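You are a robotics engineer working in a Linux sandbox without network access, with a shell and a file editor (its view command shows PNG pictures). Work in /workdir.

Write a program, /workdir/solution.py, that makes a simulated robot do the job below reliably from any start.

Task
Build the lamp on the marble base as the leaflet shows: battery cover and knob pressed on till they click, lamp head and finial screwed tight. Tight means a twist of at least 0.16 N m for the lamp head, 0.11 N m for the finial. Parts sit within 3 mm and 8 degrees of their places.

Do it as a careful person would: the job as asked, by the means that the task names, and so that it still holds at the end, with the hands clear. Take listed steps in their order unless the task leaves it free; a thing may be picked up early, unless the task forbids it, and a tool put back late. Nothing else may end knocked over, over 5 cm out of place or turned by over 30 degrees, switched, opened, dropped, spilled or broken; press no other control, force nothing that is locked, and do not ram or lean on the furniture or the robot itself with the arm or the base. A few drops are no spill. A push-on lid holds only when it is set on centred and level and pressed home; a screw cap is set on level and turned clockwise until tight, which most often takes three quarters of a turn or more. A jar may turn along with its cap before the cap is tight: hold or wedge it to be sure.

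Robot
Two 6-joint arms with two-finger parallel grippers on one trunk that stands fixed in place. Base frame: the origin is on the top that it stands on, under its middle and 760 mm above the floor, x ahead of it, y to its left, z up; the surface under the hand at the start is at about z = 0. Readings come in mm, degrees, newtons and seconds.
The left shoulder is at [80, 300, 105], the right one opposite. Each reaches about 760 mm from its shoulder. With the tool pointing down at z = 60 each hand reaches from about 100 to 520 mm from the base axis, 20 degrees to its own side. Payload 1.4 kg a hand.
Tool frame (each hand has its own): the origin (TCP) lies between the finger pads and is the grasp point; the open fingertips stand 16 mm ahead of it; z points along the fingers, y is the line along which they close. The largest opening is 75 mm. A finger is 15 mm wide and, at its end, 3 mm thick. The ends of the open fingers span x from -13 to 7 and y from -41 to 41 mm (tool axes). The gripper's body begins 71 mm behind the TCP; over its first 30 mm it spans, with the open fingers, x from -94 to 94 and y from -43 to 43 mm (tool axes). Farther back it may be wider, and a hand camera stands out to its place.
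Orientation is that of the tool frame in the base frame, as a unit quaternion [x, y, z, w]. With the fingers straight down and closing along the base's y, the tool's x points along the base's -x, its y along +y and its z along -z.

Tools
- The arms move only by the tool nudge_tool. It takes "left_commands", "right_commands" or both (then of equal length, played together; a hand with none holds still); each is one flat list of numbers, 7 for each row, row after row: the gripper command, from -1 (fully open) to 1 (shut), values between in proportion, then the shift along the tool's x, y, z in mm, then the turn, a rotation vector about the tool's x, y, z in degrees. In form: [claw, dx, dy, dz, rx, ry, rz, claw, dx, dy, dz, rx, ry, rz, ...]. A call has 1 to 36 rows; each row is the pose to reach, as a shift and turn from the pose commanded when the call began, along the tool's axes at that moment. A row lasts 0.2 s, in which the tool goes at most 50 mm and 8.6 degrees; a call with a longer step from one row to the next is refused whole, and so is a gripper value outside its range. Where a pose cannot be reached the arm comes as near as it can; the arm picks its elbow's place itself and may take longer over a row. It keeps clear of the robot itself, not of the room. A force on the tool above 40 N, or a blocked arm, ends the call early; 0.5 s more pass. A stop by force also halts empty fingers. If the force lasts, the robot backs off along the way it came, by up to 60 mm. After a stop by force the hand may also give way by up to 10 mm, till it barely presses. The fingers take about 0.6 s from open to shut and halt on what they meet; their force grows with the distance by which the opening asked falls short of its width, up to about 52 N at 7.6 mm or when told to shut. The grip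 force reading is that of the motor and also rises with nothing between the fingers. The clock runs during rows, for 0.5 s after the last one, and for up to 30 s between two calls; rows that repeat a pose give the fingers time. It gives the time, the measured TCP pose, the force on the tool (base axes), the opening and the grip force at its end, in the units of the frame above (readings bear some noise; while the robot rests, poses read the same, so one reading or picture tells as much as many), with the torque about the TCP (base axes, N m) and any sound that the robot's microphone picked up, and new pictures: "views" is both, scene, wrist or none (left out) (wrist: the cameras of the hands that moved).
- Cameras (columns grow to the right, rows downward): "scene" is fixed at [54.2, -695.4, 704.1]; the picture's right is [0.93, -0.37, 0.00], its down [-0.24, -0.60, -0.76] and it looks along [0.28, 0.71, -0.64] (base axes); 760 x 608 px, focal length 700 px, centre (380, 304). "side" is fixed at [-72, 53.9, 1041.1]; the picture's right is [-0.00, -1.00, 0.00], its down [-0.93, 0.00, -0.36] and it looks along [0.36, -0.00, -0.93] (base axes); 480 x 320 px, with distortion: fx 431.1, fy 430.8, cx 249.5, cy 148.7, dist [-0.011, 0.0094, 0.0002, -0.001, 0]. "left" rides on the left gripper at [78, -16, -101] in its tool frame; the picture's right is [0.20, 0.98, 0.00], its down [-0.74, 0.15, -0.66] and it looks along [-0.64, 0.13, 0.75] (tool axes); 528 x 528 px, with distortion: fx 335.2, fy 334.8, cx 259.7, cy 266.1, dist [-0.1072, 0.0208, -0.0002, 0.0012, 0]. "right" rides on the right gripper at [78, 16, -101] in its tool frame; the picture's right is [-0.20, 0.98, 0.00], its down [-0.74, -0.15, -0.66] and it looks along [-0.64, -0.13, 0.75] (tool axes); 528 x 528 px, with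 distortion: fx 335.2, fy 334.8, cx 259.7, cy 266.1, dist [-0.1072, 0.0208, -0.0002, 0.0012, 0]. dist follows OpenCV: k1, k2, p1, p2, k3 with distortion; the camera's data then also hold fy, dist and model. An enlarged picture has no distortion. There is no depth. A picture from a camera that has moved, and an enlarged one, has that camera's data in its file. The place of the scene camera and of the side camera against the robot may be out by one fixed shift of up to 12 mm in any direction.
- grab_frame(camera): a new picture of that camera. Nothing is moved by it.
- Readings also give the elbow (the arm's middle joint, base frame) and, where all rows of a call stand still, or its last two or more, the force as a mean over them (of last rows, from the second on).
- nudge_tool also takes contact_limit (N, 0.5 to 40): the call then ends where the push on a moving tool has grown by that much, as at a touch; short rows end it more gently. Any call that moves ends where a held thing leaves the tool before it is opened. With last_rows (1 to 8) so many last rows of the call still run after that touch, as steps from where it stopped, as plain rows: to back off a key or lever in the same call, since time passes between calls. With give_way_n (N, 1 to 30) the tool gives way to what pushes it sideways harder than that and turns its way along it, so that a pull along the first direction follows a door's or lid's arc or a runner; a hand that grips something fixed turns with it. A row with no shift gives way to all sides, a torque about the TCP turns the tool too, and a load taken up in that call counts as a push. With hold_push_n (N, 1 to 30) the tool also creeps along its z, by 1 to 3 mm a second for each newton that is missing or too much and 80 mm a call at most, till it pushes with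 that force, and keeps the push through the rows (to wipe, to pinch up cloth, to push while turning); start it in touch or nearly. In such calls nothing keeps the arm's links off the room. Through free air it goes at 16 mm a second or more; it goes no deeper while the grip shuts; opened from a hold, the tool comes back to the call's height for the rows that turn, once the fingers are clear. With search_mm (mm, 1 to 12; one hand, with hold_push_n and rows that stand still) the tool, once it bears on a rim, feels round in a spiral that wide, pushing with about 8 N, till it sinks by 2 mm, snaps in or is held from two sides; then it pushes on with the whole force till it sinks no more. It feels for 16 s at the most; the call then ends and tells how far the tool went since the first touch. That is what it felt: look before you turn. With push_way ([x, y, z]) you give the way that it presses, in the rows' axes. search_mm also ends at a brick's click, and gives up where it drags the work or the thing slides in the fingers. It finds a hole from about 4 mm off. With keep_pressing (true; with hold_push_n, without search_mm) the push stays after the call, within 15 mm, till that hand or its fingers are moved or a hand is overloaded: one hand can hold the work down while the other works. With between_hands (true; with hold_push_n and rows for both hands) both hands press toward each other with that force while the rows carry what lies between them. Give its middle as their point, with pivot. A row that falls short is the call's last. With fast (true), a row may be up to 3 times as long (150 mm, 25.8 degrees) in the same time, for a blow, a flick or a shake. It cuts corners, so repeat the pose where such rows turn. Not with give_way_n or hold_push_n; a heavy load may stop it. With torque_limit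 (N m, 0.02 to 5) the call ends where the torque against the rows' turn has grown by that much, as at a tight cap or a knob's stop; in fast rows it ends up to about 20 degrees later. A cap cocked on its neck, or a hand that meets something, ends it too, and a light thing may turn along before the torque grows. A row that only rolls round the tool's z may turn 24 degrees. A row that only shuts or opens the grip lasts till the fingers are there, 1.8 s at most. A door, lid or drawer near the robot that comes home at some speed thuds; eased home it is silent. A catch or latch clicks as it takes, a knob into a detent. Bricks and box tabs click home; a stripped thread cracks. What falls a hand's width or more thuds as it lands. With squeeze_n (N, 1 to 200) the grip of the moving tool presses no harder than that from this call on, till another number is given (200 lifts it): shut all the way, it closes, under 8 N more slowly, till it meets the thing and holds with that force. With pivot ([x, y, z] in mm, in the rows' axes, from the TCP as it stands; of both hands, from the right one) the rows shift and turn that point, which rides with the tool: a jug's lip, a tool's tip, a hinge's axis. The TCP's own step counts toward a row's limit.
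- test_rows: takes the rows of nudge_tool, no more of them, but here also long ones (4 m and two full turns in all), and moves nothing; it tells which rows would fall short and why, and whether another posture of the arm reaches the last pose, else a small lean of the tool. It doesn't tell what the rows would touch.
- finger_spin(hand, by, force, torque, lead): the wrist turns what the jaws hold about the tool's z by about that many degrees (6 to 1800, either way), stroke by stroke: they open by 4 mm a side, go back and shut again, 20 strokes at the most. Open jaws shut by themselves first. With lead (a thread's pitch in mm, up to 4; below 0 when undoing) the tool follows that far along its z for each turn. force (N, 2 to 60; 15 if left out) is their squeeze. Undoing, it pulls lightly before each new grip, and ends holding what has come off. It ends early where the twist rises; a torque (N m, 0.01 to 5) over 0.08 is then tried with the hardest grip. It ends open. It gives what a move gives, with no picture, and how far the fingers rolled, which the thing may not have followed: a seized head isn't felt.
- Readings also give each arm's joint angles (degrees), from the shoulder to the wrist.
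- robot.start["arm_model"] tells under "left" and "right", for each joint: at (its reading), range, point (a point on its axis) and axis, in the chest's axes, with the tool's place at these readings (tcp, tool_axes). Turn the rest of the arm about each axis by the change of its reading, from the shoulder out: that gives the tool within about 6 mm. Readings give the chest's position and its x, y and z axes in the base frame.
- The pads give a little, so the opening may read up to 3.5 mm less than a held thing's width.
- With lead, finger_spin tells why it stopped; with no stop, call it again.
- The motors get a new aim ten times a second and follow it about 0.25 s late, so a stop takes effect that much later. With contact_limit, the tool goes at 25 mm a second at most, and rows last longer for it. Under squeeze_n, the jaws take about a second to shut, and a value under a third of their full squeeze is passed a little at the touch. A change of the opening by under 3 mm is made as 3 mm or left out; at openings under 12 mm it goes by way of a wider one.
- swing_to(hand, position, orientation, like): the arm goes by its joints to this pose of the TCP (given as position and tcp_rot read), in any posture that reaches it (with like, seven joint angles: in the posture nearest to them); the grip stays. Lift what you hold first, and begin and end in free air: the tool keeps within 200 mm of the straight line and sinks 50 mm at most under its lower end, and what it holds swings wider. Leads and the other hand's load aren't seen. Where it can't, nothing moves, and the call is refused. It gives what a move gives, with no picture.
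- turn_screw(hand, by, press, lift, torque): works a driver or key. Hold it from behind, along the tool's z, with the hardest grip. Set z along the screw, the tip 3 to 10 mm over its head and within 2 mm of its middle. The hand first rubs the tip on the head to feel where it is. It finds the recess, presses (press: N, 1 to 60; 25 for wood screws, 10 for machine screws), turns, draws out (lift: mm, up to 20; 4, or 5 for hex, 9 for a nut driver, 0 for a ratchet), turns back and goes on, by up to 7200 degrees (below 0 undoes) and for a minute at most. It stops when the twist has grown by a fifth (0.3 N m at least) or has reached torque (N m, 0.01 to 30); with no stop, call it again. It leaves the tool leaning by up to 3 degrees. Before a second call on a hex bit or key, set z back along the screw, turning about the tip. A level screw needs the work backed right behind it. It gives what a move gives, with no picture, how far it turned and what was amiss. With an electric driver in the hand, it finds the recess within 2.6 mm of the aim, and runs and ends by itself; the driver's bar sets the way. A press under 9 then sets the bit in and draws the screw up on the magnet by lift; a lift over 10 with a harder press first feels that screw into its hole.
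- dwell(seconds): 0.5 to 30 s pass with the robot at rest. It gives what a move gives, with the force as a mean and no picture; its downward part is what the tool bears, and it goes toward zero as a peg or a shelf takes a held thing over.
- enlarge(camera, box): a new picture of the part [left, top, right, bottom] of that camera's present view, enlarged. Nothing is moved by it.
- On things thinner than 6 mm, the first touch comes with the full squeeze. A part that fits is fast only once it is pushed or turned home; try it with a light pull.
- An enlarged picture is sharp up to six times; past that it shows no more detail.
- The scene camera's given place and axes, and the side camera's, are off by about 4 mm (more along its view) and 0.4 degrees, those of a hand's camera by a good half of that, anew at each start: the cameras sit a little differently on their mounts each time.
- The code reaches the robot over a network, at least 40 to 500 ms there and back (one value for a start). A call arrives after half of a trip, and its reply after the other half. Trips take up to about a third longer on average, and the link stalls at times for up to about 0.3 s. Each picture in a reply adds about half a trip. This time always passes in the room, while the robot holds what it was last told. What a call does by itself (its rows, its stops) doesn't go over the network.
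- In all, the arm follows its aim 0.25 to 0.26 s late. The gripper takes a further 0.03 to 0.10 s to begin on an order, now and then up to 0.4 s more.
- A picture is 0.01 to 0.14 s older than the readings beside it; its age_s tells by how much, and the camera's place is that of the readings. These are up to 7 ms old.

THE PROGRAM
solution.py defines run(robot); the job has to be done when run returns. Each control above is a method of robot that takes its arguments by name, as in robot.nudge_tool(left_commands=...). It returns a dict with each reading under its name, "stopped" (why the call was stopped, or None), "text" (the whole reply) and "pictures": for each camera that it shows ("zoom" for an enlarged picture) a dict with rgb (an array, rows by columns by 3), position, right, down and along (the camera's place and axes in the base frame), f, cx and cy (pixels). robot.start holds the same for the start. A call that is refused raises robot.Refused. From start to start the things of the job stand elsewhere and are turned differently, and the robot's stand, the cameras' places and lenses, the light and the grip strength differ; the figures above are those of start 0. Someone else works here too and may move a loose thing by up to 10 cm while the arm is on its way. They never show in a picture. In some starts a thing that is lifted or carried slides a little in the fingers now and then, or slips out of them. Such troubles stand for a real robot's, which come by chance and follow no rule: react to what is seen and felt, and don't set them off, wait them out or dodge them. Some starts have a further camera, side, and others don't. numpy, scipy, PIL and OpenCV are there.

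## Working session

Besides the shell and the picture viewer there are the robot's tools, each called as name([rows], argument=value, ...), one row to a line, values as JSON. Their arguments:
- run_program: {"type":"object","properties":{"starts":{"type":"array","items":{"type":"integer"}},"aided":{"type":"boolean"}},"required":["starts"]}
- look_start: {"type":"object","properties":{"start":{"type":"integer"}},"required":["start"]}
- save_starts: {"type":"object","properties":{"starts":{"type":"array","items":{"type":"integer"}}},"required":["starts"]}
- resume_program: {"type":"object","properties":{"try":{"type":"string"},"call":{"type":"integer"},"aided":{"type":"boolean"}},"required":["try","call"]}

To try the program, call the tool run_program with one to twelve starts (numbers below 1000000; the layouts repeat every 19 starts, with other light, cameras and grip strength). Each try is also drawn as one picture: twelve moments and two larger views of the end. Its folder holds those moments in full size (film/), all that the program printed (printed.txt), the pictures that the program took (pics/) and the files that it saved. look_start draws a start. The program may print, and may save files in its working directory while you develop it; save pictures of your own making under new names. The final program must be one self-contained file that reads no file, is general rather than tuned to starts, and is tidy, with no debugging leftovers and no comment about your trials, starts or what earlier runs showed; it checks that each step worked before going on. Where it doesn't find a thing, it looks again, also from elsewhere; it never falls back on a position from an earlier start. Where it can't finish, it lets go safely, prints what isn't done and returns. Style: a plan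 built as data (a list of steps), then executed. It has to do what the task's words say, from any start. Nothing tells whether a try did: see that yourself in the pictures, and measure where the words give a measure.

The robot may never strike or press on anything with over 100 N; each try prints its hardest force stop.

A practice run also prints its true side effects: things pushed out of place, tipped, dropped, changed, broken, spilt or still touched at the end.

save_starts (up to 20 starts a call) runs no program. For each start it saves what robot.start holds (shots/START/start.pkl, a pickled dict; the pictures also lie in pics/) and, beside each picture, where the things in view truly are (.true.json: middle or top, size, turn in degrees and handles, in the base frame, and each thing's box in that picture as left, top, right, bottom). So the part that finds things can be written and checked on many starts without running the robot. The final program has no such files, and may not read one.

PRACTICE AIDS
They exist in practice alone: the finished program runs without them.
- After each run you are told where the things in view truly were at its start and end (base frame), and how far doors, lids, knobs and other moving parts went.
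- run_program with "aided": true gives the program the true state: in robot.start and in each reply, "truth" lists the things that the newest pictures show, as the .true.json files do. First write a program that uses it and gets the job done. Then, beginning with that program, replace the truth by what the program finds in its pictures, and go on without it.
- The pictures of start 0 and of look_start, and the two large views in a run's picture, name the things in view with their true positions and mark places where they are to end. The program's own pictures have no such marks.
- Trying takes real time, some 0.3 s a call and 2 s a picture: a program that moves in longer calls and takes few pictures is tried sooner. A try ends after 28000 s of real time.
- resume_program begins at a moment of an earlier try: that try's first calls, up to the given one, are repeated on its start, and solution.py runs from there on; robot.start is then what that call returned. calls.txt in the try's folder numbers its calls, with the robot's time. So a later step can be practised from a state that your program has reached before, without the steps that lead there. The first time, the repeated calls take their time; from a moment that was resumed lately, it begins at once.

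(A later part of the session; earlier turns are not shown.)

```bash
cd /workdir/dev && cat src/35_fit.py src/40_calib.py src/45_arm.py
```

```text
# ---------------------------------------------------------------- fitting

FAINT_EDGE, CLEAR_EDGE, RUN = 0.012, 0.04, 6.0


def refine(misses, spreads, scales, values=None, worth=1.0):
    """The values that make the misses small. Their spreads hold them near zero; misses over a scale count less."""
    spreads = np.asarray(spreads, float)
    values = np.zeros(len(spreads)) if values is None else values
    for scale in scales:
        now = misses(values)
        slope = np.array([misses(values + step) - now for step in np.diag(spreads) * 1e-4]).T * 1e4
        weights = worth / (scale ** 2 + now ** 2)
        firmness = slope.T @ (weights[:, None] * slope) + np.eye(len(spreads))
        values = values - spreads * np.linalg.solve(firmness, slope.T @ (weights * now) + values / spreads)
    misses(values)
    return values


class Outline:
    """The edges that a placed solid should show in a view, and what the picture has beside them."""

    def __init__(self, view, solid, frame, others=(), chosen=None):
        points, runs = solid.outline(apply(inverse(frame), view.eye))
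        kept = view.sees(apply(frame, points), others, own=solid)
        if chosen is not None:
            kept &= chosen(points)
        self.view, self.frame, self.points = view, frame, points[kept]
        self.pixels = view.project(apply(frame, self.points))
        runs = view.project(apply(frame, self.points + runs[kept])) - self.pixels
        self.normals = unit(runs)[:, ::-1] * [1, -1]
        self.pixel_size = np.linalg.norm(apply(frame, self.points) - view.eye, axis=1) / view.focal[0]
        self.lengths = np.linalg.norm(runs, axis=1) * self.pixel_size
        self.steps = self.heights = self.clarity = self.found = self.strength = None

    def __len__(self):
        return len(self.points)

    def scan(self, reach, blur):
        """Measures how clear an edge there is at each distance, up to so many mm, beside the expected ones."""
        size = np.median(self.pixel_size)
        blur = max(blur / size, 0.8)
        aside = round(3.3 * np.hypot(blur, 1) / blur)
        count = max(int(np.ceil(reach / size / (0.6 * blur))), aside)
        self.steps = np.arange(-count, count + 1) * 0.6 * blur
        trails = self.pixels[:, None] + self.steps[:, None] * self.normals[:, None]
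        across, down = (sample(image, trails) for image in self.view.slopes(blur))
        through = across * self.normals[:, None, :1] + down * self.normals[:, None, 1:]
        apart = (self.pixels[:, None] - self.pixels) * size
        sideways = (apart * self.normals).sum(2)
        near = np.exp(-(apart ** 2).sum(2) / RUN ** 2 - sideways ** 2 + 10 * (self.normals @ self.normals.T - 1))
        near = near * self.lengths + 1e-9
        near /= near.sum(1, keepdims=True)
        through = np.tensordot(near, through, 1)
        self.heights = np.linalg.norm(through, axis=2)
        padded = np.pad(through, ((0, 0), (aside, aside), (0, 0)), "edge")
        shading = (padded[:, 2 * aside:] + padded[:, :-2 * aside]) / 2
        crisp = np.clip(((through - shading) * through).sum(2) / 0.6, 0, self.heights ** 2)
        clutter = near @ (across ** 2 + down ** 2).sum(2)
        self.clarity = crisp / (clutter + FAINT_EDGE ** 2) * self.heights / (self.heights + CLEAR_EDGE)
        return self

    def seek(self, reach):
        """Takes the best edge near each expected one."""
        self.scan(reach, reach / 5)
        before, here, after = self.heights[:, :-2], self.heights[:, 1:-1], self.heights[:, 2:]
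        clarity = self.clarity[:, 1:-1] * (here >= before) * (here > after)
        best = np.arange(len(self)), (clarity * np.exp(-(self.steps[1:-1] / self.steps[-1]) ** 2)).argmax(1)
        part = (before - after)[best] / np.minimum(2 * (before - 2 * here + after)[best], -1e-9)
        self.found = self.steps[1:-1][best[1]] + np.clip(part, -0.5, 0.5) * (self.steps[1] - self.steps[0])
        self.strength = clarity[best] * self.lengths
        return self

    def offsets(self, frame):
        return ((self.view.project(apply(frame, self.points)) - self.pixels) * self.normals).sum(1)

    def misses(self, frame):
        """How far, in mm, the solid's edges lie from those found."""
        return (self.offsets(frame) - self.found) * self.pixel_size

    def votes(self, changes):
        """The length of clear edge that agrees with each of these changes of the pose."""
        slope = np.array([self.offsets(moved(self.frame, step)) for step in np.eye(6)])
        places = np.rint((changes @ slope - self.steps[0]) / (self.steps[1] - self.steps[0])).astype(int)
        clarity = np.pad(self.clarity, ((0, 0), (1, 1)))
        return clarity[np.arange(len(self)), np.clip(places + 1, 0, len(self.steps) + 1)] @ self.lengths


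def outlines(views, solid, frame, others=(), chosen=None):
    found = [Outline(view, solid, frame, others, chosen) for view in views]
    return [outline for outline in found if len(outline) > 5]


def moved(frame, values):
    """The pose, shifted by the first three values and turned by the last three about its own origin."""
    return pose(frame[:3, 3] + values[:3], turn(values[3:]) @ frame[:3, :3])


def best_change(shown, spans, grain, size, axes):
    """The change of pose within the spans along the axes, on a grid as fine as the grain, that suits the outlines best."""
    levers = np.r_[1, 1, 1, np.full(3, np.radians(size))]
    counts = np.ceil(np.array(spans) * levers / grain).astype(int)
    grid = np.array(list(itertools.product(*[range(-n, n + 1) for n in counts])))
    changes = (grid * grain / levers) @ np.kron(np.eye(2), axes.T)
    votes = sum(edges.scan(np.linalg.norm(counts) * grain, grain).votes(changes) for edges in shown) + 1e-6
    return changes[np.argmax(votes * (1 - 0.1 * (grid ** 2).sum(1) / (counts @ counts)))]


def search(views, solid, frame, spans, grain, others=(), axes=np.eye(3)):
    return moved(frame, best_change(outlines(views, solid, frame, others), spans, grain, solid.size, axes))


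def fit(views, solid, guess, spreads, reaches, others=(), start=None, axes=np.eye(3)):
    """The pose that fits the edges in the pictures best, as far from the guess as the spreads along the axes allow."""
    start = guess if start is None else start
    spreads, along = np.maximum(spreads, 1e-3), np.kron(np.eye(2), axes)
    values = np.r_[(start - guess)[:3, 3], turn_of(start @ inverse(guess))] @ along
    for reach in reaches:
        found = [each.seek(reach) for each in outlines(views, solid, moved(guess, along @ values), others)]
        if not found:
            raise Trouble("a thing is not in the picture")
        values = refine(lambda values: np.concatenate([each.misses(moved(guess, along @ values)) for each in found]),
                        spreads, [reach, reach / 3, reach / 5], values, 0.1 * np.concatenate([each.strength for each in found]))
    return moved(guess, along @ values)


def relate(views, solid, guess, spreads, known, focus, span, axes=np.eye(3)):
    """The pose of a solid against known ones, above all near the focus; they set each view's camera right on the way."""
    cameras, along, starts = [view.pose for view in views], np.kron(np.eye(2), axes), []
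    for view in views:
        if shown := [edges for thing in known for edges in outlines([view], *thing, known + [(solid, guess)])]:
            view.pose = shifted(view.pose, -best_change(shown, [6, 6, 0, 0, 0, 0], 0.4, 1, view.pose[:3, :3])[:3])
        starts.append(search([view], solid, guess, [span, span, 0, 0, 0, 0], 0.5, known, view.pose[:3, :3]))
    values = np.concatenate([np.zeros(6)] + [np.r_[view.eye - camera[:3, 3], 0, 0, 0] for view, camera in zip(views, cameras)])
    spreads = np.r_[np.maximum(spreads, 1e-3), np.tile([1.5, 1.5, 1.5, 0.3, 0.3, 0.3], len(views))]
    for reach in (1.2, 0.9, 0.6):
        own = [edges.seek(reach) for view, start in zip(views, starts) for edges in outlines([view], solid, start, known)]
        rest = [edges.seek(reach) for thing in known for edges in outlines(views, *thing, known + [(solid, starts[0])])]

        def misses(values):
            for view, camera, error in zip(views, cameras, values[6:].reshape(-1, 6)):
                view.pose = shifted(turned(camera, error[3:], focus), error[:3])
            frame = moved(guess, along @ values[:6])
            return np.concatenate([edges.misses(frame) for edges in own] + [edges.misses(edges.frame) for edges in rest])

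        if not own:
            raise Trouble("a thing is not in the picture")
        nearness = [np.exp(-np.linalg.norm(apply(edges.frame, edges.points) - focus, axis=1) / 50) for edges in rest]
        worth = np.concatenate([edges.strength for edges in own] + [edges.strength * near for edges, near in zip(rest, nearness)])
        values = refine(misses, spreads, [10 * reach], values, 50 * worth)
        values = refine(misses, spreads, [reach, reach / 3, reach / 4], values, 0.1 * worth)
        starts = [moved(guess, along @ values[:6])] * len(views)
    log('    cameras', *values[6:].reshape(-1, 6)[:, :3], [round(sum(e.strength.sum() for e in rest if e.view is v) / (1 + sum(e.lengths.sum() for e in rest if e.view is v)), 2) for v in views])  # DEV
    return starts[0]


def support(views, solid, frame, grain, others=()):
    """The share of the solid's outline that the pictures show as clear edges."""
    shown = outlines(views, solid, frame, others)
    agreeing = sum(edges.scan(grain, grain).votes(np.zeros((1, 6)))[0] for edges in shown)
    return agreeing / (sum(edges.lengths.sum() for edges in shown) + 10)


# ---------------------------------------------------------------- calibration

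# For each arm: its joint offsets, camera mount, stand, sag and backlash, as they usually are and as they spread.
USUAL_ERRORS = np.r_[np.zeros(12), 3, 0, -4, 0, -1, 0, USUAL_SAG[2:5], USUAL_BACKLASH]
ERROR_SPREADS = np.r_[2.5, 1.2, 2.5, 2.5, 2.5, 3.5, np.full(3, 2.5), np.full(3, 0.3), 7, 4, 3, 0.25, 0.4, 0.1,
                      0.3, 0.15, 0.3, np.full(6, 0.04)]


def set_errors(chains, views, values):
    """Gives each chain its errors, which are the usual ones and these values."""
    for chain, own in zip(chains, USUAL_ERRORS + values.reshape(len(chains), -1)):
        foot = pose(chain.points[0])
        chain.offsets = own[:6]
        chain.mount = moved(np.eye(4), own[6:12])
        chain.stand = moved(foot, own[12:18]) @ inverse(foot)
        chain.sag = np.r_[0, 0, own[18:21], 0]
        chain.backlash = own[21:]
    for view in views:
        view.place()


def track_features(views):
    """Rows of (view, track, column, row) for the features that several views share."""
    finder, matcher, found = cv2.SIFT_create(contrastThreshold=0.02), cv2.BFMatcher(), []
    for view in views:
        keys, marks = finder.detectAndCompute(cv2.cvtColor(view.rgb, cv2.COLOR_RGB2GRAY), None)
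        pixels = np.array([key.pt for key in keys]).reshape(-1, 2) - 0.25
        free = view.sees(view.eye + 500 * view.rays(pixels), margin=5)
        found.append((pixels[free], marks[free]))
    leader = {}

    def lead(feature):
        while leader.setdefault(feature, feature) != feature:
            feature = leader[feature]
        return feature

    for a, b in itertools.combinations(range(len(views)), 2):
        if min(len(found[a][0]), len(found[b][0])) < 15:
            continue
        pairs = np.array([(best.queryIdx, best.trainIdx) for best, second in
                          matcher.knnMatch(found[a][1], found[b][1], k=2) if best.distance < 0.72 * second.distance])
        if len(pairs) < 15:
            continue
        planes = [(found[k][0][pairs[:, side]] - views[k].centre) / views[k].focal for side, k in enumerate((a, b))]
        agree = cv2.findEssentialMat(*planes, np.eye(3), cv2.RANSAC, 0.999, 0.002)[1]
        if agree is not None and agree.sum() >= 12:
            for first, second in pairs[agree[:, 0] > 0]:
                leader[lead((a, first))] = lead((b, second))
    groups = {}
    for feature in list(leader):
        groups.setdefault(lead(feature), []).append(feature)
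    tracks = [group for group in groups.values() if len(group) >= 3 and len({v for v, _ in group}) == len(group)]
    return np.array([(v, number, *found[v][0][k]) for number, group in enumerate(tracks) for v, k in group])


def ray_misses(views, rows):
    """By how many pixels each feature's ray misses the point where the rays of its track meet, and that point."""
    view, track = rows[:, 0].astype(int), np.unique(rows[:, 1], return_inverse=True)[1]
    eyes, rays = np.array([v.eye for v in views])[view], np.zeros((len(rows), 3))
    for number, v in enumerate(views):
        rays[view == number] = v.rays(rows[view == number, 2:])
    across = np.eye(3) - rays[:, :, None] * rays[:, None, :]
    matrix, vector = np.tile(1e-6 * np.eye(3), (track.max() + 1, 1, 1)), np.zeros((track.max() + 1, 3, 1))
    np.add.at(matrix, track, across)
    np.add.at(vector, track, across @ eyes[:, :, None])
    points = np.linalg.solve(matrix, vector)[track, :, 0]
    return (unit(points - eyes) - rays) * views[0].focal[0], points


# ---------------------------------------------------------------- moving an arm

WIDEST = 75.0
STIFFNESS = np.radians([80.0, 80.0, 80.0, 10.0, 10.0, 10.0])
FRICTION = np.array([0.43, 0.2, 1.0, 0.62, 0.68, 0.8])
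FRICTION_BY_LOAD = np.array([0.0, 0.26, 0.0, 0.47, 0.6, 0.0])
DROOP = np.array([0.0, 0.08, 0.17, 0.0, 0.0, 0.0])
TAP_SCATTER = np.array([0.07, 0.13, 0.09, 0.08, 0.07, 0.07])
PULSE_YIELD = 0.55
JOINT_LEVERS = np.array([8.0, 8.0, 7.0, 6.0, 6.0, 5.0])
EACH = np.arange(6)


class Arm:
    """One arm, led by its joints: each is commanded ahead of its goal by what its friction holds back."""

    def __init__(self, robot, side):
        self.robot, self.side = robot, side
        self.chain = Chain(robot.start["arm_model"][side], pose(robot.start["chest position"]))
        self.q = self.chain.at.copy()
        self.slack = np.zeros(6)
        self.opening = self.asked_opening = WIDEST
        self.command = self.chain.read_pose(self.q)
        self.lag, self.breakaway = np.array([DROOP, -DROOP]), np.zeros((2, 6))
        self.rest = np.array([10.0, -35.0, 100.0, 65.0, 90.0, 0.0])
        self.load, self.weight = None, 0.0
        self.reply = robot.start
        self.sounds = ""

    def state(self):
        return ArmState(self.chain, self.q, self.slack, self.opening)

    def tool(self):
        return self.chain.true_pose(self.q, self.slack)

    def bodies(self, tool=None, opening=None):
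        """The hand with its camera and its load, where it is or at another pose."""
        tool = self.tool() if tool is None else tool
        carried = [(self.load[0], tool @ self.load[1])] if self.load else []
        return hand_bodies(tool, self.opening if opening is None else opening) + [(CAMERA, tool)] + carried

    def links(self, q):
        """The hand, the wrist and the forearm in a posture."""
        return self.bodies(self.chain.true_pose(q)) + [(WRIST, self.chain.wrist(q)), (FOREARM, self.chain.forearm(q))]

    def drag(self, q, ways):
        """How far each joint, moving in these ways, stays behind its command."""
        return FRICTION + FRICTION_BY_LOAD * np.abs(self.chain.loads(q)) + self.lag[(ways > 0).astype(int), EACH]

    def take(self, reply):
        q = np.array(reply[f"{self.side}_joint angles"], float)[JOINTS]
        slope, rounding = self.chain.jacobian(q)[:3], reply[f"{self.side}_position"] - self.chain.read_pose(q)[:3, 3]
        q += np.linalg.solve(slope.T @ slope + 8 * np.eye(6), slope.T @ rounding)
        self.slack = np.clip(self.slack + (q - self.q) / np.maximum(self.chain.backlash, 0.01), -1, 1)
        self.q, self.opening, self.reply = q, reply[f"{self.side}_opening"], reply
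        self.sounds += str(reply.get("heard", ""))

    def rows(self, commands):
        """The rows of a call for these joint commands, and the pose that they end in."""
        rows, last, back = [], self.command, inverse(self.command)
        for q in commands:
            target = self.chain.read_pose(q + self.pushing(q, self.weight * UP))
            step = inverse(last) @ target
            count = int(max(np.linalg.norm(step[:3, 3]) / 49, np.linalg.norm(turn_of(step)) / 8.4)) + 1
            for k in range(count):
                row = back @ between(last, target, (k + 1) / count)
                rows.append([1 - 2 * self.asked_opening / WIDEST, *row[:3, 3], *turn_of(row)])
            last = target
        return np.ravel(rows).tolist(), last

    def send(self, commands, **options):
        """Plays the joint commands; an early stop is trouble."""
        for first in range(0, len(commands), 30):
            rows, last = self.rows(commands[first:first + 30])
            self.take(self.robot.nudge_tool(**{f"{self.side}_commands": rows}, **options))
            self.command = last
            log('   send', self.side, len(rows) // 7, self.reply['time_s'], self.tool()[:3, 3], 'lag', commands[-1] - self.q, 'F', self.reply[self.side + '_wrist_force'], self.opening, self.reply['stopped'] or '', [(k, v) for k, v in self.reply.items() if not k.startswith(('left', 'right', 'chest', 'stopped', 'text', 'time_s', 'pictures', 'truth'))] or '')  # DEV
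            if self.reply["stopped"]:
                self.command = self.chain.read_pose(self.q)
                raise Trouble(f"the {self.side} arm was stopped: {self.reply['stopped']}")

    def swing(self, q):
        """Goes to a posture by an absolute order, after which the commanded pose is known exactly."""
        self.command = self.chain.read_pose(q)
        self.take(self.robot.swing_to(
            hand=self.side, position=self.command[:3, 3].tolist(), like=np.insert(q, 2, 0).tolist(),
            orientation=Rotation.from_matrix(self.command[:3, :3]).as_quat().tolist()))

    def course(self, postures, pace):
        """Joint angles row by row along the postures, at most about pace mm apart, eased at both ends."""
        postures = np.array([self.q, *postures])
        along = np.r_[0, np.cumsum(np.linalg.norm(np.diff(postures, axis=0) * JOINT_LEVERS, axis=1) + 1e-6)]
        count = int(along[-1] / pace) + 3
        speeds = np.minimum(np.minimum(np.arange(count) + 0.7, np.arange(count)[::-1] + 0.4), 2.5)
        marks = np.cumsum(speeds) / speeds.sum() * along[-1]
        return np.array([np.interp(marks, along, column) for column in postures.T]).T

    def leads(self, course):
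        """For each row of a course, the way that each joint is moving: -1, 0 or 1."""
        ways, heading, anchor = np.zeros_like(course), np.zeros(6), self.q.copy()
        for joint in EACH:
            begun = 0
            for row, angle in enumerate(course[:, joint]):
                if (angle - anchor[joint]) * heading[joint] >= 0 and heading[joint]:
                    anchor[joint], begun = angle, row + 1
                elif abs(angle - anchor[joint]) > 0.3:
                    heading[joint], anchor[joint] = np.sign(angle - anchor[joint]), angle
                    ways[begun:row, joint], begun = heading[joint], row + 1
                ways[row, joint] = heading[joint]
        return ways

    def follow(self, postures, pace=40.0, push=0.0, free=True, **options):
        """Moves through the postures, pushing down with so many N; in free air it learns from where it comes to rest."""
        course, before = self.course(postures, pace), self.q
        ways = self.leads(course)
        commands = [q + way * self.drag(q, way) + self.pushing(q, -push * UP) for q, way in zip(course, ways)]
        self.send([*commands, commands[-1]], **options)
        if free:
            sure = (ways[-1] * (course[-1] - course[max(-6, -len(course))]) > 0.6) & (np.abs(self.q - before) > 1)
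            self.learn(self.lag, ways[-1], 0.5 * np.clip(ways[-1] * (course[-1] - self.q), -0.3, 0.3) * sure)
        log('     follow short', ways[-1] * (course[-1] - self.q), 'ways', ways[-1])  # DEV
        return commands[-1] - self.q

    @staticmethod
    def learn(table, ways, change):
        index = (ways > 0).astype(int), EACH
        table[index] = np.clip(table[index] + change * np.abs(ways), -0.5, 1.0)

    def line(self, target, start=None, q=None):
        """The postures along a straight line of the tool, or None."""
        start, q = (self.tool(), self.q) if start is None else (start, q)
        step = inverse(start) @ target
        count = int(max(np.linalg.norm(step[:3, 3]) / 15, np.linalg.norm(turn_of(step)) / 5)) + 1
        postures = []
        for k in range(count):
            q = self.chain.solve(between(start, target, (k + 1) / count), q)
            if q is None:
                return None
            postures.append(q)
        return postures

    def glide(self, target, pace=25.0, **options):
        """Moves the tool along a straight line."""
        postures = self.line(target)
        if postures is None:
            raise Trouble(f"the {self.side} arm does not reach {target[:3, 3].round()}")
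        self.follow(postures, pace, **options)

    def settle(self, target, point, within, tries=8):
        """Taps the joints, in steps finer than their friction allows otherwise, till the tool has the pose.

        The tolerances are those of a point in the tool frame: sideways, in height, in lean and in heading."""
        within = np.array(within)[[0, 0, 1, 2, 2, 3]]
        for count in range(tries + 1):
            tool = self.tool()
            miss = np.r_[apply(target, point) - apply(tool, point), turn_of(target @ inverse(tool))] / within
            log('     settle miss', miss * within)  # DEV
            if np.abs(miss).max() < 1 + 0.06 * count:
                return True
            if count < tries:
                self.tap(fewest_steps(self.chain.jacobian(self.q, apply(tool, point)) / within[:, None], miss))
        return False

    def tap(self, wanted):
        """Moves each joint by about so much, with a short pulse past its friction."""
        ways, before = np.sign(wanted), self.q
        wanted = np.abs(wanted) + np.abs(ways) * self.chain.backlash * (1 - ways * self.slack)
        small, drag = wanted < 0.6, self.drag(before, ways)
        pulse = ways * (drag + np.where(small, self.breakaway[(ways > 0).astype(int), EACH] + wanted / PULSE_YIELD, wanted))
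        rest = ways * np.where(small, wanted, drag + wanted)
        self.send([before + pulse, before + pulse, before + rest, before + rest])
        gone = ways * (self.q - before)
        short = np.clip(0.6 * (wanted - gone) / PULSE_YIELD, -0.3, 0.3)
        self.learn(self.breakaway, ways, np.where(gone < 0.03, 0.12 + 0.5 * wanted, short) * small)
        self.learn(self.lag, ways, 0.4 * short * ~small)
        log('     tap', wanted * ways, 'gone', self.q - before)  # DEV

    def set_opening(self, opening, **options):
        """Works the fingers and leaves the arm as it is."""
        self.asked_opening = float(np.clip(opening, 0, WIDEST))
        row = [1 - 2 * self.asked_opening / WIDEST, 0, 0, 0, 0, 0, 0]
        self.take(self.robot.nudge_tool(**{f"{self.side}_commands": row * (2 if opening else 6)}, **options))
        log('   fingers', self.side, self.reply['time_s'], self.opening, self.reply[self.side + '_grip_force'], self.tool()[:3, 3], self.reply['stopped'] or '', self.reply.get('heard', ''))  # DEV

    def pushing(self, q, force, point=PAD):
        """The joint commands, beyond a posture, with which a point in the tool frame pushes with this force."""
        return self.chain.jacobian(q, apply(self.chain.read_pose(q), point))[:3].T @ force / np.radians(1000) / STIFFNESS


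def fewest_steps(slope, miss):
    """Joint steps that take most of the miss away, with as few and as sure-footed joints as will do."""
    scatter = TAP_SCATTER * np.linalg.norm(slope, axis=0)
    best, steps = np.inf, np.zeros(6)
    for count in range(1, 7):
        for joints in map(list, itertools.combinations(EACH, count)):
            part = slope[:, joints]
            step = np.linalg.solve(part.T @ part + np.diag((scatter[joints] * 3) ** 2), part.T @ miss)
            left = ((miss - part @ step) ** 2).sum() + (scatter[joints] ** 2 * (1 + 9 * step ** 2) + 0.02).sum()
            if left < best:
                best, steps = left, np.zeros(6)
                steps[joints] = step
    return steps
```

```bash
cd /workdir/dev && cat src/50_models.py src/52_parts.py src/55_rig.py src/58_finder.py src/60_survey.py
```

```text
# ---------------------------------------------------------------- the things on the table

SLAB_TOP, ROD_TOP, WELL, STEM = 32.0, 170.0, (0.0, -52.0), (0.0, 52.0)
BASE = Solid([box(110, 150, 2, SLAB_TOP),
              lathe([(4, SLAB_TOP), (4, ROD_TOP - 2.3), (2.8, ROD_TOP)], 24),
              lathe([(3, SLAB_TOP), (3, SLAB_TOP + 8), (2.5, SLAB_TOP + 8.5)], 16, STEM)],
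             [(oblong(54, 22, SLAB_TOP, WELL), UP)], faint_above=ROD_TOP - 3)
TRAY_FLOOR = 5.0
RAILS = [box(330, 6, 0, 11, (0, 117)), box(330, 6, 0, 11, (0, -117)), box(6, 240, 0, 11, (162, 0)),
         box(6, 240, 0, 11, (-162, 0))]
TRAY = Solid(RAILS + [box(329, 239, 0, TRAY_FLOOR)], [(oblong(318, 228, TRAY_FLOOR), UP)], spacing=4)
TRAY_RIM = Solid(RAILS, spacing=4)
TRAY_BESIDE_BASE = {"left": (-40.0, 230.0), "right": (-30.0, -235.0)}

# Room that the hands keep out of: behind the base, where the leaflet leans, and past the trays.
BEHIND_BASE = Solid([np.array([[x, y, z] for x, z in ((132, 0), (400, 0), (400, 290), (305, 290)) for y in (-225, 225)])],
                    spacing=15)
PAST_TRAY = {"left": Solid([box(400, 200, 0, 270, (260, 265)), box(400, 200, 0, 230, (-100, 335))], spacing=15),
             "right": Solid([box(700, 200, 0, 100, (0, -360))], spacing=15)}
UNSEEN_PARTS = Solid([box(470, 380, 0, 95)], spacing=15)
MAST = Solid([lathe([(65, 0), (65, 60)], 12), box(120, 70, 0, 500, (-30, 0))], spacing=15)
ARM_FOOT = Solid([lathe([(62, 0), (62, 150)], 12)], spacing=10)


# ---------------------------------------------------------------- the parts

ALL_ROUND = range(0, 360, 15)
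FLATS = np.arange(22.5, 360, 45)
STEEP = (40, 36, 43, 32, 28)
GENTLE = (15, 22, 8, 30, 38)
LYING_TILTS = (-22, -14, -6, 1, 8, 20, 34, 43)

# Colours, as the middle and the spread of the three tones.
BRASS = (2.9, 0.57, -0.12), (0.3, 0.1, 0.05)
AMBER = (2.85, 0.58, 0.0), (0.2, 0.1, 0.04)
GREEN = (2.77, 0.0, -0.23), (0.2, 0.12, 0.08)
RED = (2.78, 0.58, 0.27), (0.2, 0.15, 0.07)
RUST = (2.78, 0.55, 0.14), (0.2, 0.15, 0.06)
BLUE = (2.8, -0.38, 0.02), (0.25, 0.15, 0.06)
WHITE = (3.15, 0.08, 0.0), (0.13, 0.1, 0.04)
BLACK = (2.58, 0.03, 0.0), (0.13, 0.08, 0.04)


@dataclass(eq=False)
class Part:
    """A part's shape, upright on its own origin, and how it is held."""
    solid: Solid
    colour: tuple
    period: float               # the turn about its axis after which it is the same again; 0 if it is round
    width: float                # between the fingers
    tips: float                 # the height of the fingertips over its foot
    tilts: tuple                # of the grips, the best one first
    headings: object = ALL_ROUND    # of the grips, in its own frame
    leans: tuple = (0,)         # the turns about its x at which it comes to rest
    weight: float = 0.0         # in N

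    def grip(self, heading, tilt):
        """The tool's pose in the part's frame."""
        axes = hand_axes(heading, tilt)
        return pose((self.tips - ((TIP_CORNERS - PAD) @ axes[2]).min()) * UP, axes) @ pose(-PAD)

    def grips(self, frame):
        """For the part in this pose, each way to grip it: the tool's pose in its frame, its width there, and a cost."""
        if lean_of(frame) < 40:
            for (rank, tilt), heading in itertools.product(enumerate(self.tilts), self.headings):
                yield self.grip(heading, tilt), self.width, rank
            return
        corners, belly = apply(frame, self.solid.corners), apply(frame, [0, 0, min(self.solid.height / 2, self.tips + 7)])
        for flip, tilt in itertools.product((0, 180), LYING_TILTS):
            axes = hand_axes(heading_of(frame[:3, 2]) + flip, tilt)
            lift = max(0, corners[:, 2].min() + 1.5 - belly[2] - ((TIP_CORNERS - PAD) @ axes[2]).min())
            yield inverse(frame) @ pose(belly + lift * UP, axes) @ pose(-PAD), np.ptp(corners @ axes[:, 1]), 0

    def resting(self, place, yaw, lean=0):
        """Its pose when it rests with its lower body over a place on a level top."""
        axes = turn([0, 0, yaw]) @ turn([lean, 0, 0])
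        return pose(place - 8 * axes[:, 2] * [1, 1, 0] - (self.solid.corners @ axes[2]).min() * UP, axes)


def drilled(profile, hole, sides=48):
    rims = [(circle(hole, profile[-1][1], sides), UP), (circle(hole, 0, sides), -UP)]
    return Solid([lathe(profile, sides)], rims, 1)


def chamfered(radius, height, chamfer, hole, sides=48):
    return drilled([(radius - chamfer, 0), (radius, chamfer), (radius, height - chamfer), (radius - chamfer, height)],
                   hole, sides)


def block(radius, height, colour):
    return Part(chamfered(radius, height, 5, 5, 8), colour, 45, 2 * radius * np.cos(np.pi / 8), 3, STEEP, FLATS)


RING = Part(chamfered(12, 10, 1, 5), BRASS, 0, 24, 1.5, STEEP)
PARTS = {
    "battery pack": Part(Solid([box(52, 20, 0, 22)], (), 1), BLUE, 180, 20, 13.5, GENTLE, (0, 180), (0, 90)),
    "dimmer knob": Part(Solid([lathe([(12, 0), (12, 15.5), (10.5, 17)])], (), 1), BLACK, 0, 24, 4, GENTLE),
    "battery cover": Part(Solid([box(61, 29, 0, 16)], (), 1), BRASS, 180, 29, 4, GENTLE, (0, 180)),
    "column foot": Part(drilled([(22, 0), (22, 8), (17, 10), (11, 11.4), (5, 12)], 4.8), BRASS, 0, 44, 1.5, STEEP),
    "clear block": block(26, 26, WHITE),
    "amber block": block(23, 24, AMBER),
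    "green block": block(19, 20, GREEN),
    "first ring": RING, "second ring": RING, "third ring": RING,
    "red bead": Part(chamfered(16, 18, 5, 4.8), RED, 0, 32, 2.5, STEEP),
    "lamp head": Part(Solid([lathe([(19, 0), (20, 1), (20, 15.2)]), lathe([(13.6, 15.2), (13.6, 21.2)]),
                             lathe([(10.2, 21.2), (10.2, 61)]), lathe([(2.8, 61), (2.8, 81.2), (2, 82)], 24)],
                            [(circle(4.8, 0), -UP)], 1), BRASS, 0, 40, 1.5, (42, 38), leans=(102, 0)),
    "diffuser tube": Part(drilled([(19, 0), (19, 42)], 15.2), WHITE, 0, 38, 4, (42, 46, 38)),
    "lampshade": Part(Solid([lathe([(75, 0), (58, 78)], 64), lathe([(12, 76), (12, 87)])],
                            [(circle(3.6, 87), UP), (circle(56, 78, 64), UP)]), RUST, 0, 24, 79.5, (58, 54, 62)),
    "finial": Part(Solid([lathe([(8, 0), (8, 5)]), lathe([(11.7, 5), (11.7, 15.7), (8, 21.2), (0.5, 23)])], (), 1),
                   BRASS, 0, 23.4, 5.5, (44, 47, 40)),
}


# ---------------------------------------------------------------- both arms among the things

SIDES = {"left": 1, "right": -1}
ELBOW_ROOM = 40.0
RAISINGS = [(0, 10, -10), (10, 0, -10), (12, 10, -10), (25, 0, -10), (25, 10, 0), (40, -10, 0), (40, 10, 0), (10, 25, 0)]


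class Rig:
    """The arms and their cameras, and what is known to stand around them."""

    def __init__(self, robot):
        self.robot = robot
        self.arms = {side: Arm(robot, side) for side in SIDES}
        self.lenses = {side: self.view(arm, robot.start["pictures"][side]) for side, arm in self.arms.items()}
        self.random = np.random.default_rng(0)
        self.things = {"mast": (MAST, np.eye(4))}
        for side, arm in self.arms.items():
            self.things[f"{side} foot"] = ARM_FOOT, pose([*arm.chain.points[0, :2], 0])

    def other(self, arm):
        return self.arms["left" if arm.side == "right" else "right"]

    def view(self, arm, picture):
        keep(arm, picture, self)  # DEV
        return View(picture, arm.state(), [each.state() for each in self.arms.values()])

    def foresee(self, arm, q):
        """The view that an arm's camera would have at these joint angles, without a picture of its own."""
        view = copy.copy(self.lenses[arm.side])
        view.state = ArmState(arm.chain, q, arm.slack, arm.opening)
        view.states = [view.state, self.other(arm).state()]
        view.place()
        return view

    def look(self, arm):
        return self.view(arm, self.robot.grab_frame(camera=arm.side)["pictures"][arm.side])

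    def look_closely(self, arm, point, width):
        """An enlarged view that is so many mm wide around a point."""
        lens = self.foresee(arm, arm.q)
        plane = (lens.project(point) - lens.centre) / lens.focal
        middle = lens.centre + lens.focal * plane / (1 + 0.1 * min(plane @ plane, 1))
        limit = lens.rgb.shape[0]
        half = np.clip(width / 2 * lens.focal[0] / np.linalg.norm(point - lens.eye), limit / 12, limit / 2)
        corner = np.clip(middle - half, 0, limit - 2 * half)
        reply = self.robot.enlarge(camera=arm.side, box=[int(value) for value in (*corner, *(corner + 2 * half))])
        return self.view(arm, reply["pictures"]["zoom"])

    def gap(self, arm, q, enough=30.0, without=()):
        """How near the hand, with its load, comes to anything in this posture; the other arm counts as wider than it is."""
        links, other = arm.links(q), self.other(arm)
        things = [thing for name, thing in self.things.items() if name not in without]
        least = clearance(links[:-1], things, min(enough, lowest(links)))
        return clearance(links, other.links(other.q), least + ELBOW_ROOM) - ELBOW_ROOM

    def comfort(self, arm, tool, opening, without=()):
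        """How well an empty hand can work at a pose close to things, or minus infinity if it cannot."""
        q = arm.chain.solve(tool)
        if q is None or arm.chain.room(q) < 0.5:
            return -np.inf
        palm, *fingers = hand_bodies(tool, opening)
        things = [thing for name, thing in self.things.items() if name not in without]
        body = [palm, (CAMERA, tool), (WRIST, arm.chain.wrist(q))]
        body_gap = clearance(body, things, min(20, lowest(body)))
        if body_gap < 4:
            return -np.inf
        finger_gap = clearance(fingers, [(TRAY_RIM if solid is TRAY else solid, frame) for solid, frame in things], 8)
        if min(finger_gap, lowest(fingers)) < 0.8:
            return -np.inf
        across = max(0, -SIDES[arm.side] * heading_of(tool[:3, 3] - arm.chain.points[0]) - 25)
        return -10 / finger_gap - 40 / body_gap - 10 / (1 + min(arm.chain.room(q), 15)) - abs(q[4] - 90) / 30 - across / 15

    def posture(self, arm, tool, gap=25.0):
        """The joint angles for a pose that is well clear of everything, or None."""
        q = arm.chain.solve(tool)
        return q if q is not None and arm.chain.room(q) > 2 and self.gap(arm, q, gap) >= gap else None

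    def vantage(self, arm, point, merit, count=30):
        """The posture, of the present one and some that look at a point, whose view has the most merit."""
        on_tool, bearing = self.lenses[arm.side].on_tool, heading_of(point - arm.chain.points[0])

        def drawn():
            askew, tilt, distance, up, aside = self.random.uniform([-75, 10, 220, 8, -12], [75, 70, 330, 26, 12])
            axes = hand_axes(bearing + askew, tilt)
            return self.posture(arm, pose(point - axes @ (on_tool[:3, 3] + distance * turn([aside, -up, 0])[:, 2]), axes))

        found = list(itertools.islice((q for q in (drawn() for _ in range(50 * count)) if q is not None), count))
        if self.gap(arm, arm.q) >= 18:
            found.append(arm.q)
        if not found:
            raise Trouble(f"the {arm.side} hand finds no place to look from")
        return max(found, key=lambda q: merit(self.foresee(arm, q)) * (1.3 if q is arm.q else 1))

    def route(self, arm, goal, margin=22.0):
        """The shortest of some plain ways to a posture that keeps clear of everything, as postures."""
        def gap(q):
            return self.gap(arm, q, margin)

        def length(first, second):
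            return np.linalg.norm((nodes[first] - nodes[second]) * JOINT_LEVERS)

        @functools.cache
        def free(first, second):
            count = int(length(first, second) / 18) + 2
            for k in sorted(range(1, count + 1), key=lambda k: abs(k - count / 2)):
                q = nodes[first] + (nodes[second] - nodes[first]) * k / count
                needed = min(margin, *(end_gap - 1.5 + 0.1 * np.linalg.norm((q - end) * JOINT_LEVERS) for end, end_gap in ends))
                if gap(q) < needed:
                    return False
            return True

        ends = [(arm.q, gap(arm.q)), (goal, gap(goal))]
        raised = [[end - [0, back, up, tip, 0, 0] for back, up, tip in RAISINGS
                   if arm.chain.room(end - [0, back, up, tip, 0, 0]) > 0] for end, _ in ends]
        nodes = [arm.q, goal, *raised[0], *raised[1], arm.rest]
        near_start, near_goal, rest = range(2, 2 + len(raised[0])), range(2 + len(raised[0]), len(nodes) - 1), len(nodes) - 1
        ways = [[node for node in (0, first, middle, last, 1) if node is not None]
                for first in (None, *near_start) for middle in (None, rest) for last in (None, *near_goal)]
        for path in sorted(ways, key=lambda path: sum(map(length, path, path[1:])) + 20 * len(path)):
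            if all(map(free, path, path[1:])):
                return [nodes[node] for node in path[1:]]
        raise Trouble(f"the {arm.side} arm finds no free way")

    def go(self, arm, goal):
        """Moves an arm to a posture, clear of everything."""
        if goal is None:
            raise Trouble(f"the {arm.side} arm does not reach that far")
        if np.abs(goal - arm.q).max() > 1.2:
            arm.follow(self.route(arm, goal), 28.0 if arm.load else 40.0)


# ---------------------------------------------------------------- finding the parts

PLAN_STEP = 3.0
WELL_SEEN, BARELY_SEEN = 0.25, 0.2
FLOORS = {"left tray": TRAY_FLOOR, "right tray": TRAY_FLOOR, "base": SLAB_TOP}


class Finder:
    """Finds loose parts by their colours in a plan of the table, and then by their edges."""

    def __init__(self, things, views):
        self.things, self.views = things, views
        grid = np.mgrid[40:680:PLAN_STEP, -620:620:PLAN_STEP, 0:1].transpose(1, 2, 3, 0)
        self.shape, self.ground = grid.shape[:2], floor_under(things, grid.reshape(-1, 3))
        self.weights = [view.merits(self.ground + 15 * UP) for view in views]

    def spots(self, part):
        """The places where the part's colour stands out most, each with its share of that colour."""
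        points = self.ground + min(0.7 * part.solid.height, 30) * UP
        total, likeness = sum(self.weights) + 0.02, np.zeros(len(points))
        for view, weights in zip(self.views, self.weights):
            seen = weights > 0
            colours = tones(sample(view.rgb, view.project(points).reshape(*self.shape, 2)).reshape(-1, 3)[seen])
            likeness[seen] += weights[seen] * resemblance(colours, part.colour)
        size = 0.5 * part.solid.radius / PLAN_STEP
        inner, outer = (cv2.GaussianBlur((likeness / total).reshape(self.shape), (0, 0), blur) for blur in (size, 2.5 * size))
        contrast = inner - outer
        peaks = np.flatnonzero((contrast == cv2.dilate(contrast, np.ones((7, 7)))) & (contrast > max(0.03, 0.2 * contrast.max())))
        return [(self.ground[peak], inner.flat[peak]) for peak in peaks[np.argsort(-contrast.flat[peaks])[:12]]]

    def best_views(self, point, count):
        merits = np.array([view.merits(point[None])[0] for view in self.views])
        return [self.views[k] for k in np.argsort(-merits)[:count] if merits[k] > 0]

    def sightings(self, part):
        """Poses that the part may have, each with a measure of how well the pictures show it there."""
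        solid, rough = part.solid, []
        grain = max(2.5, solid.radius / 10)
        span = min(0.6 * solid.bound, 6 * grain)
        for place, share in self.spots(part):
            views, tried = self.best_views(place + 9 * UP, 4), []
            for lean in part.leans:
                period = part.period or (360 if lean else 1)
                for yaw in np.arange(0, period, 22.5):
                    frame = part.resting(place, yaw, lean)
                    for _ in range(2 if solid.radius > 50 else 1):
                        frame = search(views, solid, frame, [span, span, 0, 0, 0, 11 * (period > 1)], grain)
                    tried.append((support(views, solid, frame, grain), share, frame))
            rough += sorted(tried, key=lambda each: -each[0])[:len(part.leans)]
        found = []
        for _, share, frame in sorted(rough, key=lambda each: -each[0] * each[1] ** 0.3)[:6]:
            views, turns = self.best_views(apply(frame, solid.middle), 10), bool(part.period or lean_of(frame) > 20)
            frame = shifted(frame, (floor_under(self.things, frame[None, :3, 3])[0, 2] - lowest([(solid, frame)])) * UP)
            frame = search(views, solid, frame, [1.5 * grain, 1.5 * grain, 0, 0, 0, 6 * turns], grain / 2)
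            if support(views, solid, frame, grain / 2) > 0.1:
                frame = fit(views, solid, frame, [3, 3, 0.4, 0.7, 0.7, 5 * turns], [grain, 2, 1.5])
                found.append((support(views, solid, frame, 1.0) * min(1, share / 0.3) ** 0.4, frame))
        return found

    def by_label(self, part, frame):
        """The pose, of the four that look alike, in which the printed face of the battery is its top."""
        strip = np.array([[x, y, part.solid.height] for x in range(-15, 16) for y in range(-4, 5)])

        def print_share(frame):
            points, printed, seen = apply(frame, strip), 0.1 + 0.03 * frame[2, 2], 1.0
            for view in self.views:
                weights = view.merits(points) * (unit(view.eye - points) @ frame[:3, 2] > 0.3) / 10
                reds = sample(view.rgb, view.project(points)[None])[0, :, 0]
                printed += weights @ (reds > 1.3 * np.percentile(reds, 25) + 12)
                seen += weights.sum()
            return printed / seen

        return max((turned(frame, roll * frame[:3, 0], apply(frame, part.solid.middle)) for roll in (0, 90, 180, 270)), key=print_share)

    def find(self, names):
        """Enters these parts among the things, the surest first, and returns those that it did not find."""
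        missing = list(names)
        seen = [(sure, part, frame) for part in dict.fromkeys(PARTS[name] for name in names) for sure, frame in self.sightings(part)]
        self.seen = seen  # DEV
        for sure, part, frame in sorted(seen, key=lambda each: -each[0]):
            name = next((name for name in missing if PARTS[name] is part), None)
            known = [thing for other, thing in self.things.items() if other in PARTS and other not in missing]
            if name and sure > WELL_SEEN and clearance([(part.solid, frame)], known) > -2.5:
                frame = self.by_label(part, frame) if name == "battery pack" else frame
                log('  found', name, frame[:3, 3], round(heading_of(frame[:3, 0])), round(lean_of(frame)), round(sure, 2))  # DEV
                self.things[name] = part.solid, frame
                missing.remove(name)
        return missing


def floor_under(things, points):
    """The points, dropped onto the table, a tray or the base."""
    points = points * [1, 1, 0]
    for name, height in FLOORS.items():
        solid, frame = things[name]
        points[(np.abs(apply(inverse(frame), points)) < solid.corners.max(0) - 2).all(1), 2] = height
    return points


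def resemblance(colours, colour):
    return np.exp(-0.5 * (((colours - colour[0]) / colour[1]) ** 2).sum(-1))


# ---------------------------------------------------------------- the survey

# Poses of the left hand (the right one's are their mirror images) that are above anything in the middle of the table:
# place, heading, tilt and roll.
FIRST_LOOKS = [((270, 220, 220), -35, 25, 0), ((310, 250, 235), -50, 40, 15), ((330, 210, 250), -70, 45, 0),
               ((250, 250, 265), -30, 55, -20), ((280, 130, 240), -40, 30, -25), ((230, 150, 230), -12, 38, 15)]


class Survey:
    """Calibrates the arms against what their cameras see, and finds the base and the trays."""

    def __init__(self, rig):
        self.rig, self.views = rig, []
        self.chains = [arm.chain for arm in rig.arms.values()]
        self.errors = np.zeros(2 * len(ERROR_SPREADS))

    def raise_hands(self):
        for arm in self.rig.arms.values():
            arm.glide(turned(shifted(arm.tool(), [-15, 0, 55]), [0, -14, 0], arm.tool()[:3, 3]))
            arm.follow([arm.rest])
            arm.swing(arm.rest - [0, 2, 0, 0, 0, 0])

    def first_looks(self):
        for side, sign in SIDES.items():
            arm = self.rig.arms[side]
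            for place, heading, tilt, roll in FIRST_LOOKS:
                axes = hand_axes(sign * heading, tilt) @ turn([0, 0, sign * roll])
                arm.follow([arm.chain.solve(pose(np.multiply(place, [1, sign, 1]), axes))])
                self.views.append(self.rig.look(arm))
            arm.follow([arm.rest])

    def match_features(self):
        """Calibrates on the features that the views share, and returns those with their places."""
        rows = track_features(self.views)

        def misses(values):
            set_errors(self.chains, self.views, values)
            return ray_misses(self.views, rows)[0].ravel()

        self.errors = refine(misses, np.tile(ERROR_SPREADS, 2), [30, 15, 8, 4, 2, 1, 1], self.errors, 0.1)
        miss, points = ray_misses(self.views, rows)
        good = np.linalg.norm(miss, axis=1) < 2
        good &= np.bincount(rows[:, 1].astype(int), good)[rows[:, 1].astype(int)] >= 3
        log('features', len(rows), good.sum(), np.median(np.linalg.norm(miss, axis=1)), '\n', self.errors.reshape(2, -1))  # DEV
        return rows[good], points[good]

    def find_base(self, points):
        """Finds the base by its veins, which are thick with features, and then by its edges."""
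        low = points[np.abs(points[:, 2] - SLAB_TOP) < 16]
        if len(low) < 20:
            raise Trouble("the marble base is not in sight")
        around = np.linalg.norm(low[:, None, :2] - low[:, :2], axis=2) < 80
        veins = low[around[around.sum(1).argmax()]]
        middle = np.r_[np.percentile(veins[:, :2], [5, 95], axis=0).mean(0), np.median(veins[:, 2]) - SLAB_TOP]
        found = [search(self.views, BASE, standing(middle + [x, y, 0], yaw), [12, 12, 0, 0, 0, 5], 4)
                 for x in (0, 20) for y in (-15, 15) for yaw in (-8, 0, 8)]
        frame = max(found, key=lambda frame: support(self.views, BASE, frame, 4))
        frame = search(self.views, BASE, frame, [6, 6, 4, 0, 0, 3], 2)
        log('base', middle, len(veins), frame[:3, 3], turn_of(frame), support(self.views, BASE, frame, 2))  # DEV
        self.rig.things["base"] = BASE, frame

    def find_trays(self):
        base = self.rig.things["base"][1]
        for side, (x, y) in TRAY_BESIDE_BASE.items():
            found = [search(self.views, TRAY, base @ pose([x + dx, y + dy, 0]), [15, 15, 0, 0, 0, 3], 5)
                     for dx in (-25, 0, 25) for dy in (-12, 12)]
            frame = max(found, key=lambda frame: support(self.views, TRAY, frame, 5))
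            frame = search(self.views, TRAY, frame, [8, 8, 0, 0, 0, 2], 1.5)
            log('tray', side, frame[:3, 3], turn_of(frame), (inverse(base) @ frame)[:3, 3], support(self.views, TRAY, frame, 2))  # DEV
            self.rig.things[f"{side} tray"] = TRAY, frame

    def level(self, rows, reaches):
        """Calibrates on the features and on the edges of the base and the trays, which stand level on the table."""
        names = [name for name in ("base", "left tray", "right tray") if name in self.rig.things]
        for reach in reaches:
            solids, frames = zip(*(self.rig.things[name] for name in names))
            edges = [[each.seek(reach) for each in outlines(self.views, *thing)] for thing in zip(solids, frames)]
            starts = [standing([*frame[:2, 3], 0], heading_of(frame[:3, 0])) for frame in frames]

            def misses(values):
                set_errors(self.chains, self.views, values[:len(self.errors)])
                result = [ray_misses(self.views, rows)[0].ravel()]
                for k, (x, y, yaw) in enumerate(values[len(self.errors):].reshape(-1, 3)):
                    self.rig.things[names[k]] = solids[k], moved(starts[k], np.array([x, y, 0, 0, 0, yaw]))
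                    result += [each.misses(self.rig.things[names[k]][1]) for each in edges[k]]
                return np.concatenate(result)

            worth = 0.1 * np.concatenate([np.ones(3 * len(rows))] + [0.2 * each.strength for own in edges for each in own])
            values = refine(misses, np.r_[np.tile(ERROR_SPREADS, 2), np.tile([20, 20, 3], len(names))],
                            [2 * reach, reach, reach / 3], np.r_[self.errors, np.zeros(3 * len(names))], worth)
            self.errors = self.rig.errors = values[:len(self.errors)]
        m = misses(values); log('level', np.median(np.abs(m[:3 * len(rows)])), np.median(np.abs(m[3 * len(rows):][worth[3 * len(rows):] > .01])), [(self.rig.things[n][1][:2, 3], heading_of(self.rig.things[n][1][:3, 0])) for n in names], '\n', self.errors.reshape(2, -1))  # DEV

    def fence(self):
        things = self.rig.things
        things["behind base"] = BEHIND_BASE, things["base"][1]
        for side in SIDES:
            things[f"past {side} tray"] = PAST_TRAY[side], things[f"{side} tray"][1]

    def ground(self, side):
        """Points all over a tray and the table beside it."""
        grid = np.array([[x, y, 12.0] for x in range(-210, 211, 21) for y in range(-180, 181, 20)])
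        return apply(self.rig.things[f"{side} tray"][1], grid)

    def look_over(self, arm, points, count, earlier=()):
        """Takes views that, from different sides, show the points that earlier views show least."""
        foot, blinds = arm.chain.points[0], [self.rig.things[name] for name in ("base", f"{arm.side} foot")]

        choices = []
        for _ in range(3000):
            bearing, radius, z, tilt, askew, roll = self.rig.random.uniform([-85, 170, 125, -5, -75, -12], [85, 460, 250, 30, 75, 12])
            tool = pose(foot * [1, 1, 0] + radius * way(bearing) + z * UP, hand_axes(bearing + askew, tilt) @ turn([0, 0, roll]))
            if (q := self.rig.posture(arm, tool)) is not None:
                choices.append((q, self.rig.foresee(arm, q).merits(points, blinds)))
                if len(choices) == 150:
                    break
        covered, chosen = sum((view.merits(points, blinds) for view in earlier), np.zeros(len(points))), []
        for _ in range(min(count, len(choices))):
            q, seen = choices.pop(int(np.argmax([seen @ 0.35 ** covered for _, seen in choices])))
            covered += seen
            chosen.append(q)
        log('cover', arm.side, np.percentile(covered, [2, 10, 25, 50]))  # DEV
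        views = []
        while chosen:
            self.rig.go(arm, chosen.pop(int(np.argmin([np.linalg.norm((q - arm.q) * JOINT_LEVERS) for q in chosen]))))
            views.append(self.rig.look(arm))
        return views

    def seek(self, names, place):
        """Finds parts anew: around the place where they were, and failing that all over the table."""
        things, views = self.rig.things, []
        for name in names:
            things.pop(name, None)
        arms = sorted((arm for arm in self.rig.arms.values() if not arm.load),
                      key=lambda arm: np.linalg.norm(arm.chain.points[0] - place))
        near = np.vstack([circle(radius, 12, 16, place) for radius in (15, 35, 60, 90, 120)])
        middle = apply(things["base"][1], [[x, y, 12] for x in range(-260, 121, 20) for y in range(-120, 121, 20)])
        rounds = [(arm, near, 3) for arm in arms] + [(arm, np.vstack([self.ground(arm.side), middle]), 9) for arm in arms]
        for arm, points, count in rounds:
            self.rig.go(self.rig.other(arm), self.rig.other(arm).rest)
            things["unseen"] = UNSEEN_PARTS, pose(points.mean(0) * [1, 1, 0])
            try:
                views += self.look_over(arm, points, count, views)
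            finally:
                del things["unseen"]
            names = Finder(things, views).find(names)
            if not names:
                return
        raise Trouble(f"not found: {', '.join(names)}")

    def run(self):
        things = self.rig.things
        self.raise_hands()
        self.first_looks()
        rows, points = self.match_features()
        self.find_base(points)
        self.level(rows, [4, 2.5])
        self.find_trays()
        self.fence()
        for side, arm in self.rig.arms.items():
            things["unseen"] = UNSEEN_PARTS, things[f"{side} tray"][1]
            self.views += self.look_over(arm, self.ground(side), 9, self.views)
            self.rig.go(arm, arm.rest)
        del things["unseen"]
        rows = self.match_features()[0]
        self.level(rows, [3, 2, 1.5])
        if missing := Finder(things, self.views).find(PARTS):
            self.seek(missing, things["left tray"][1][:3, 3])
```

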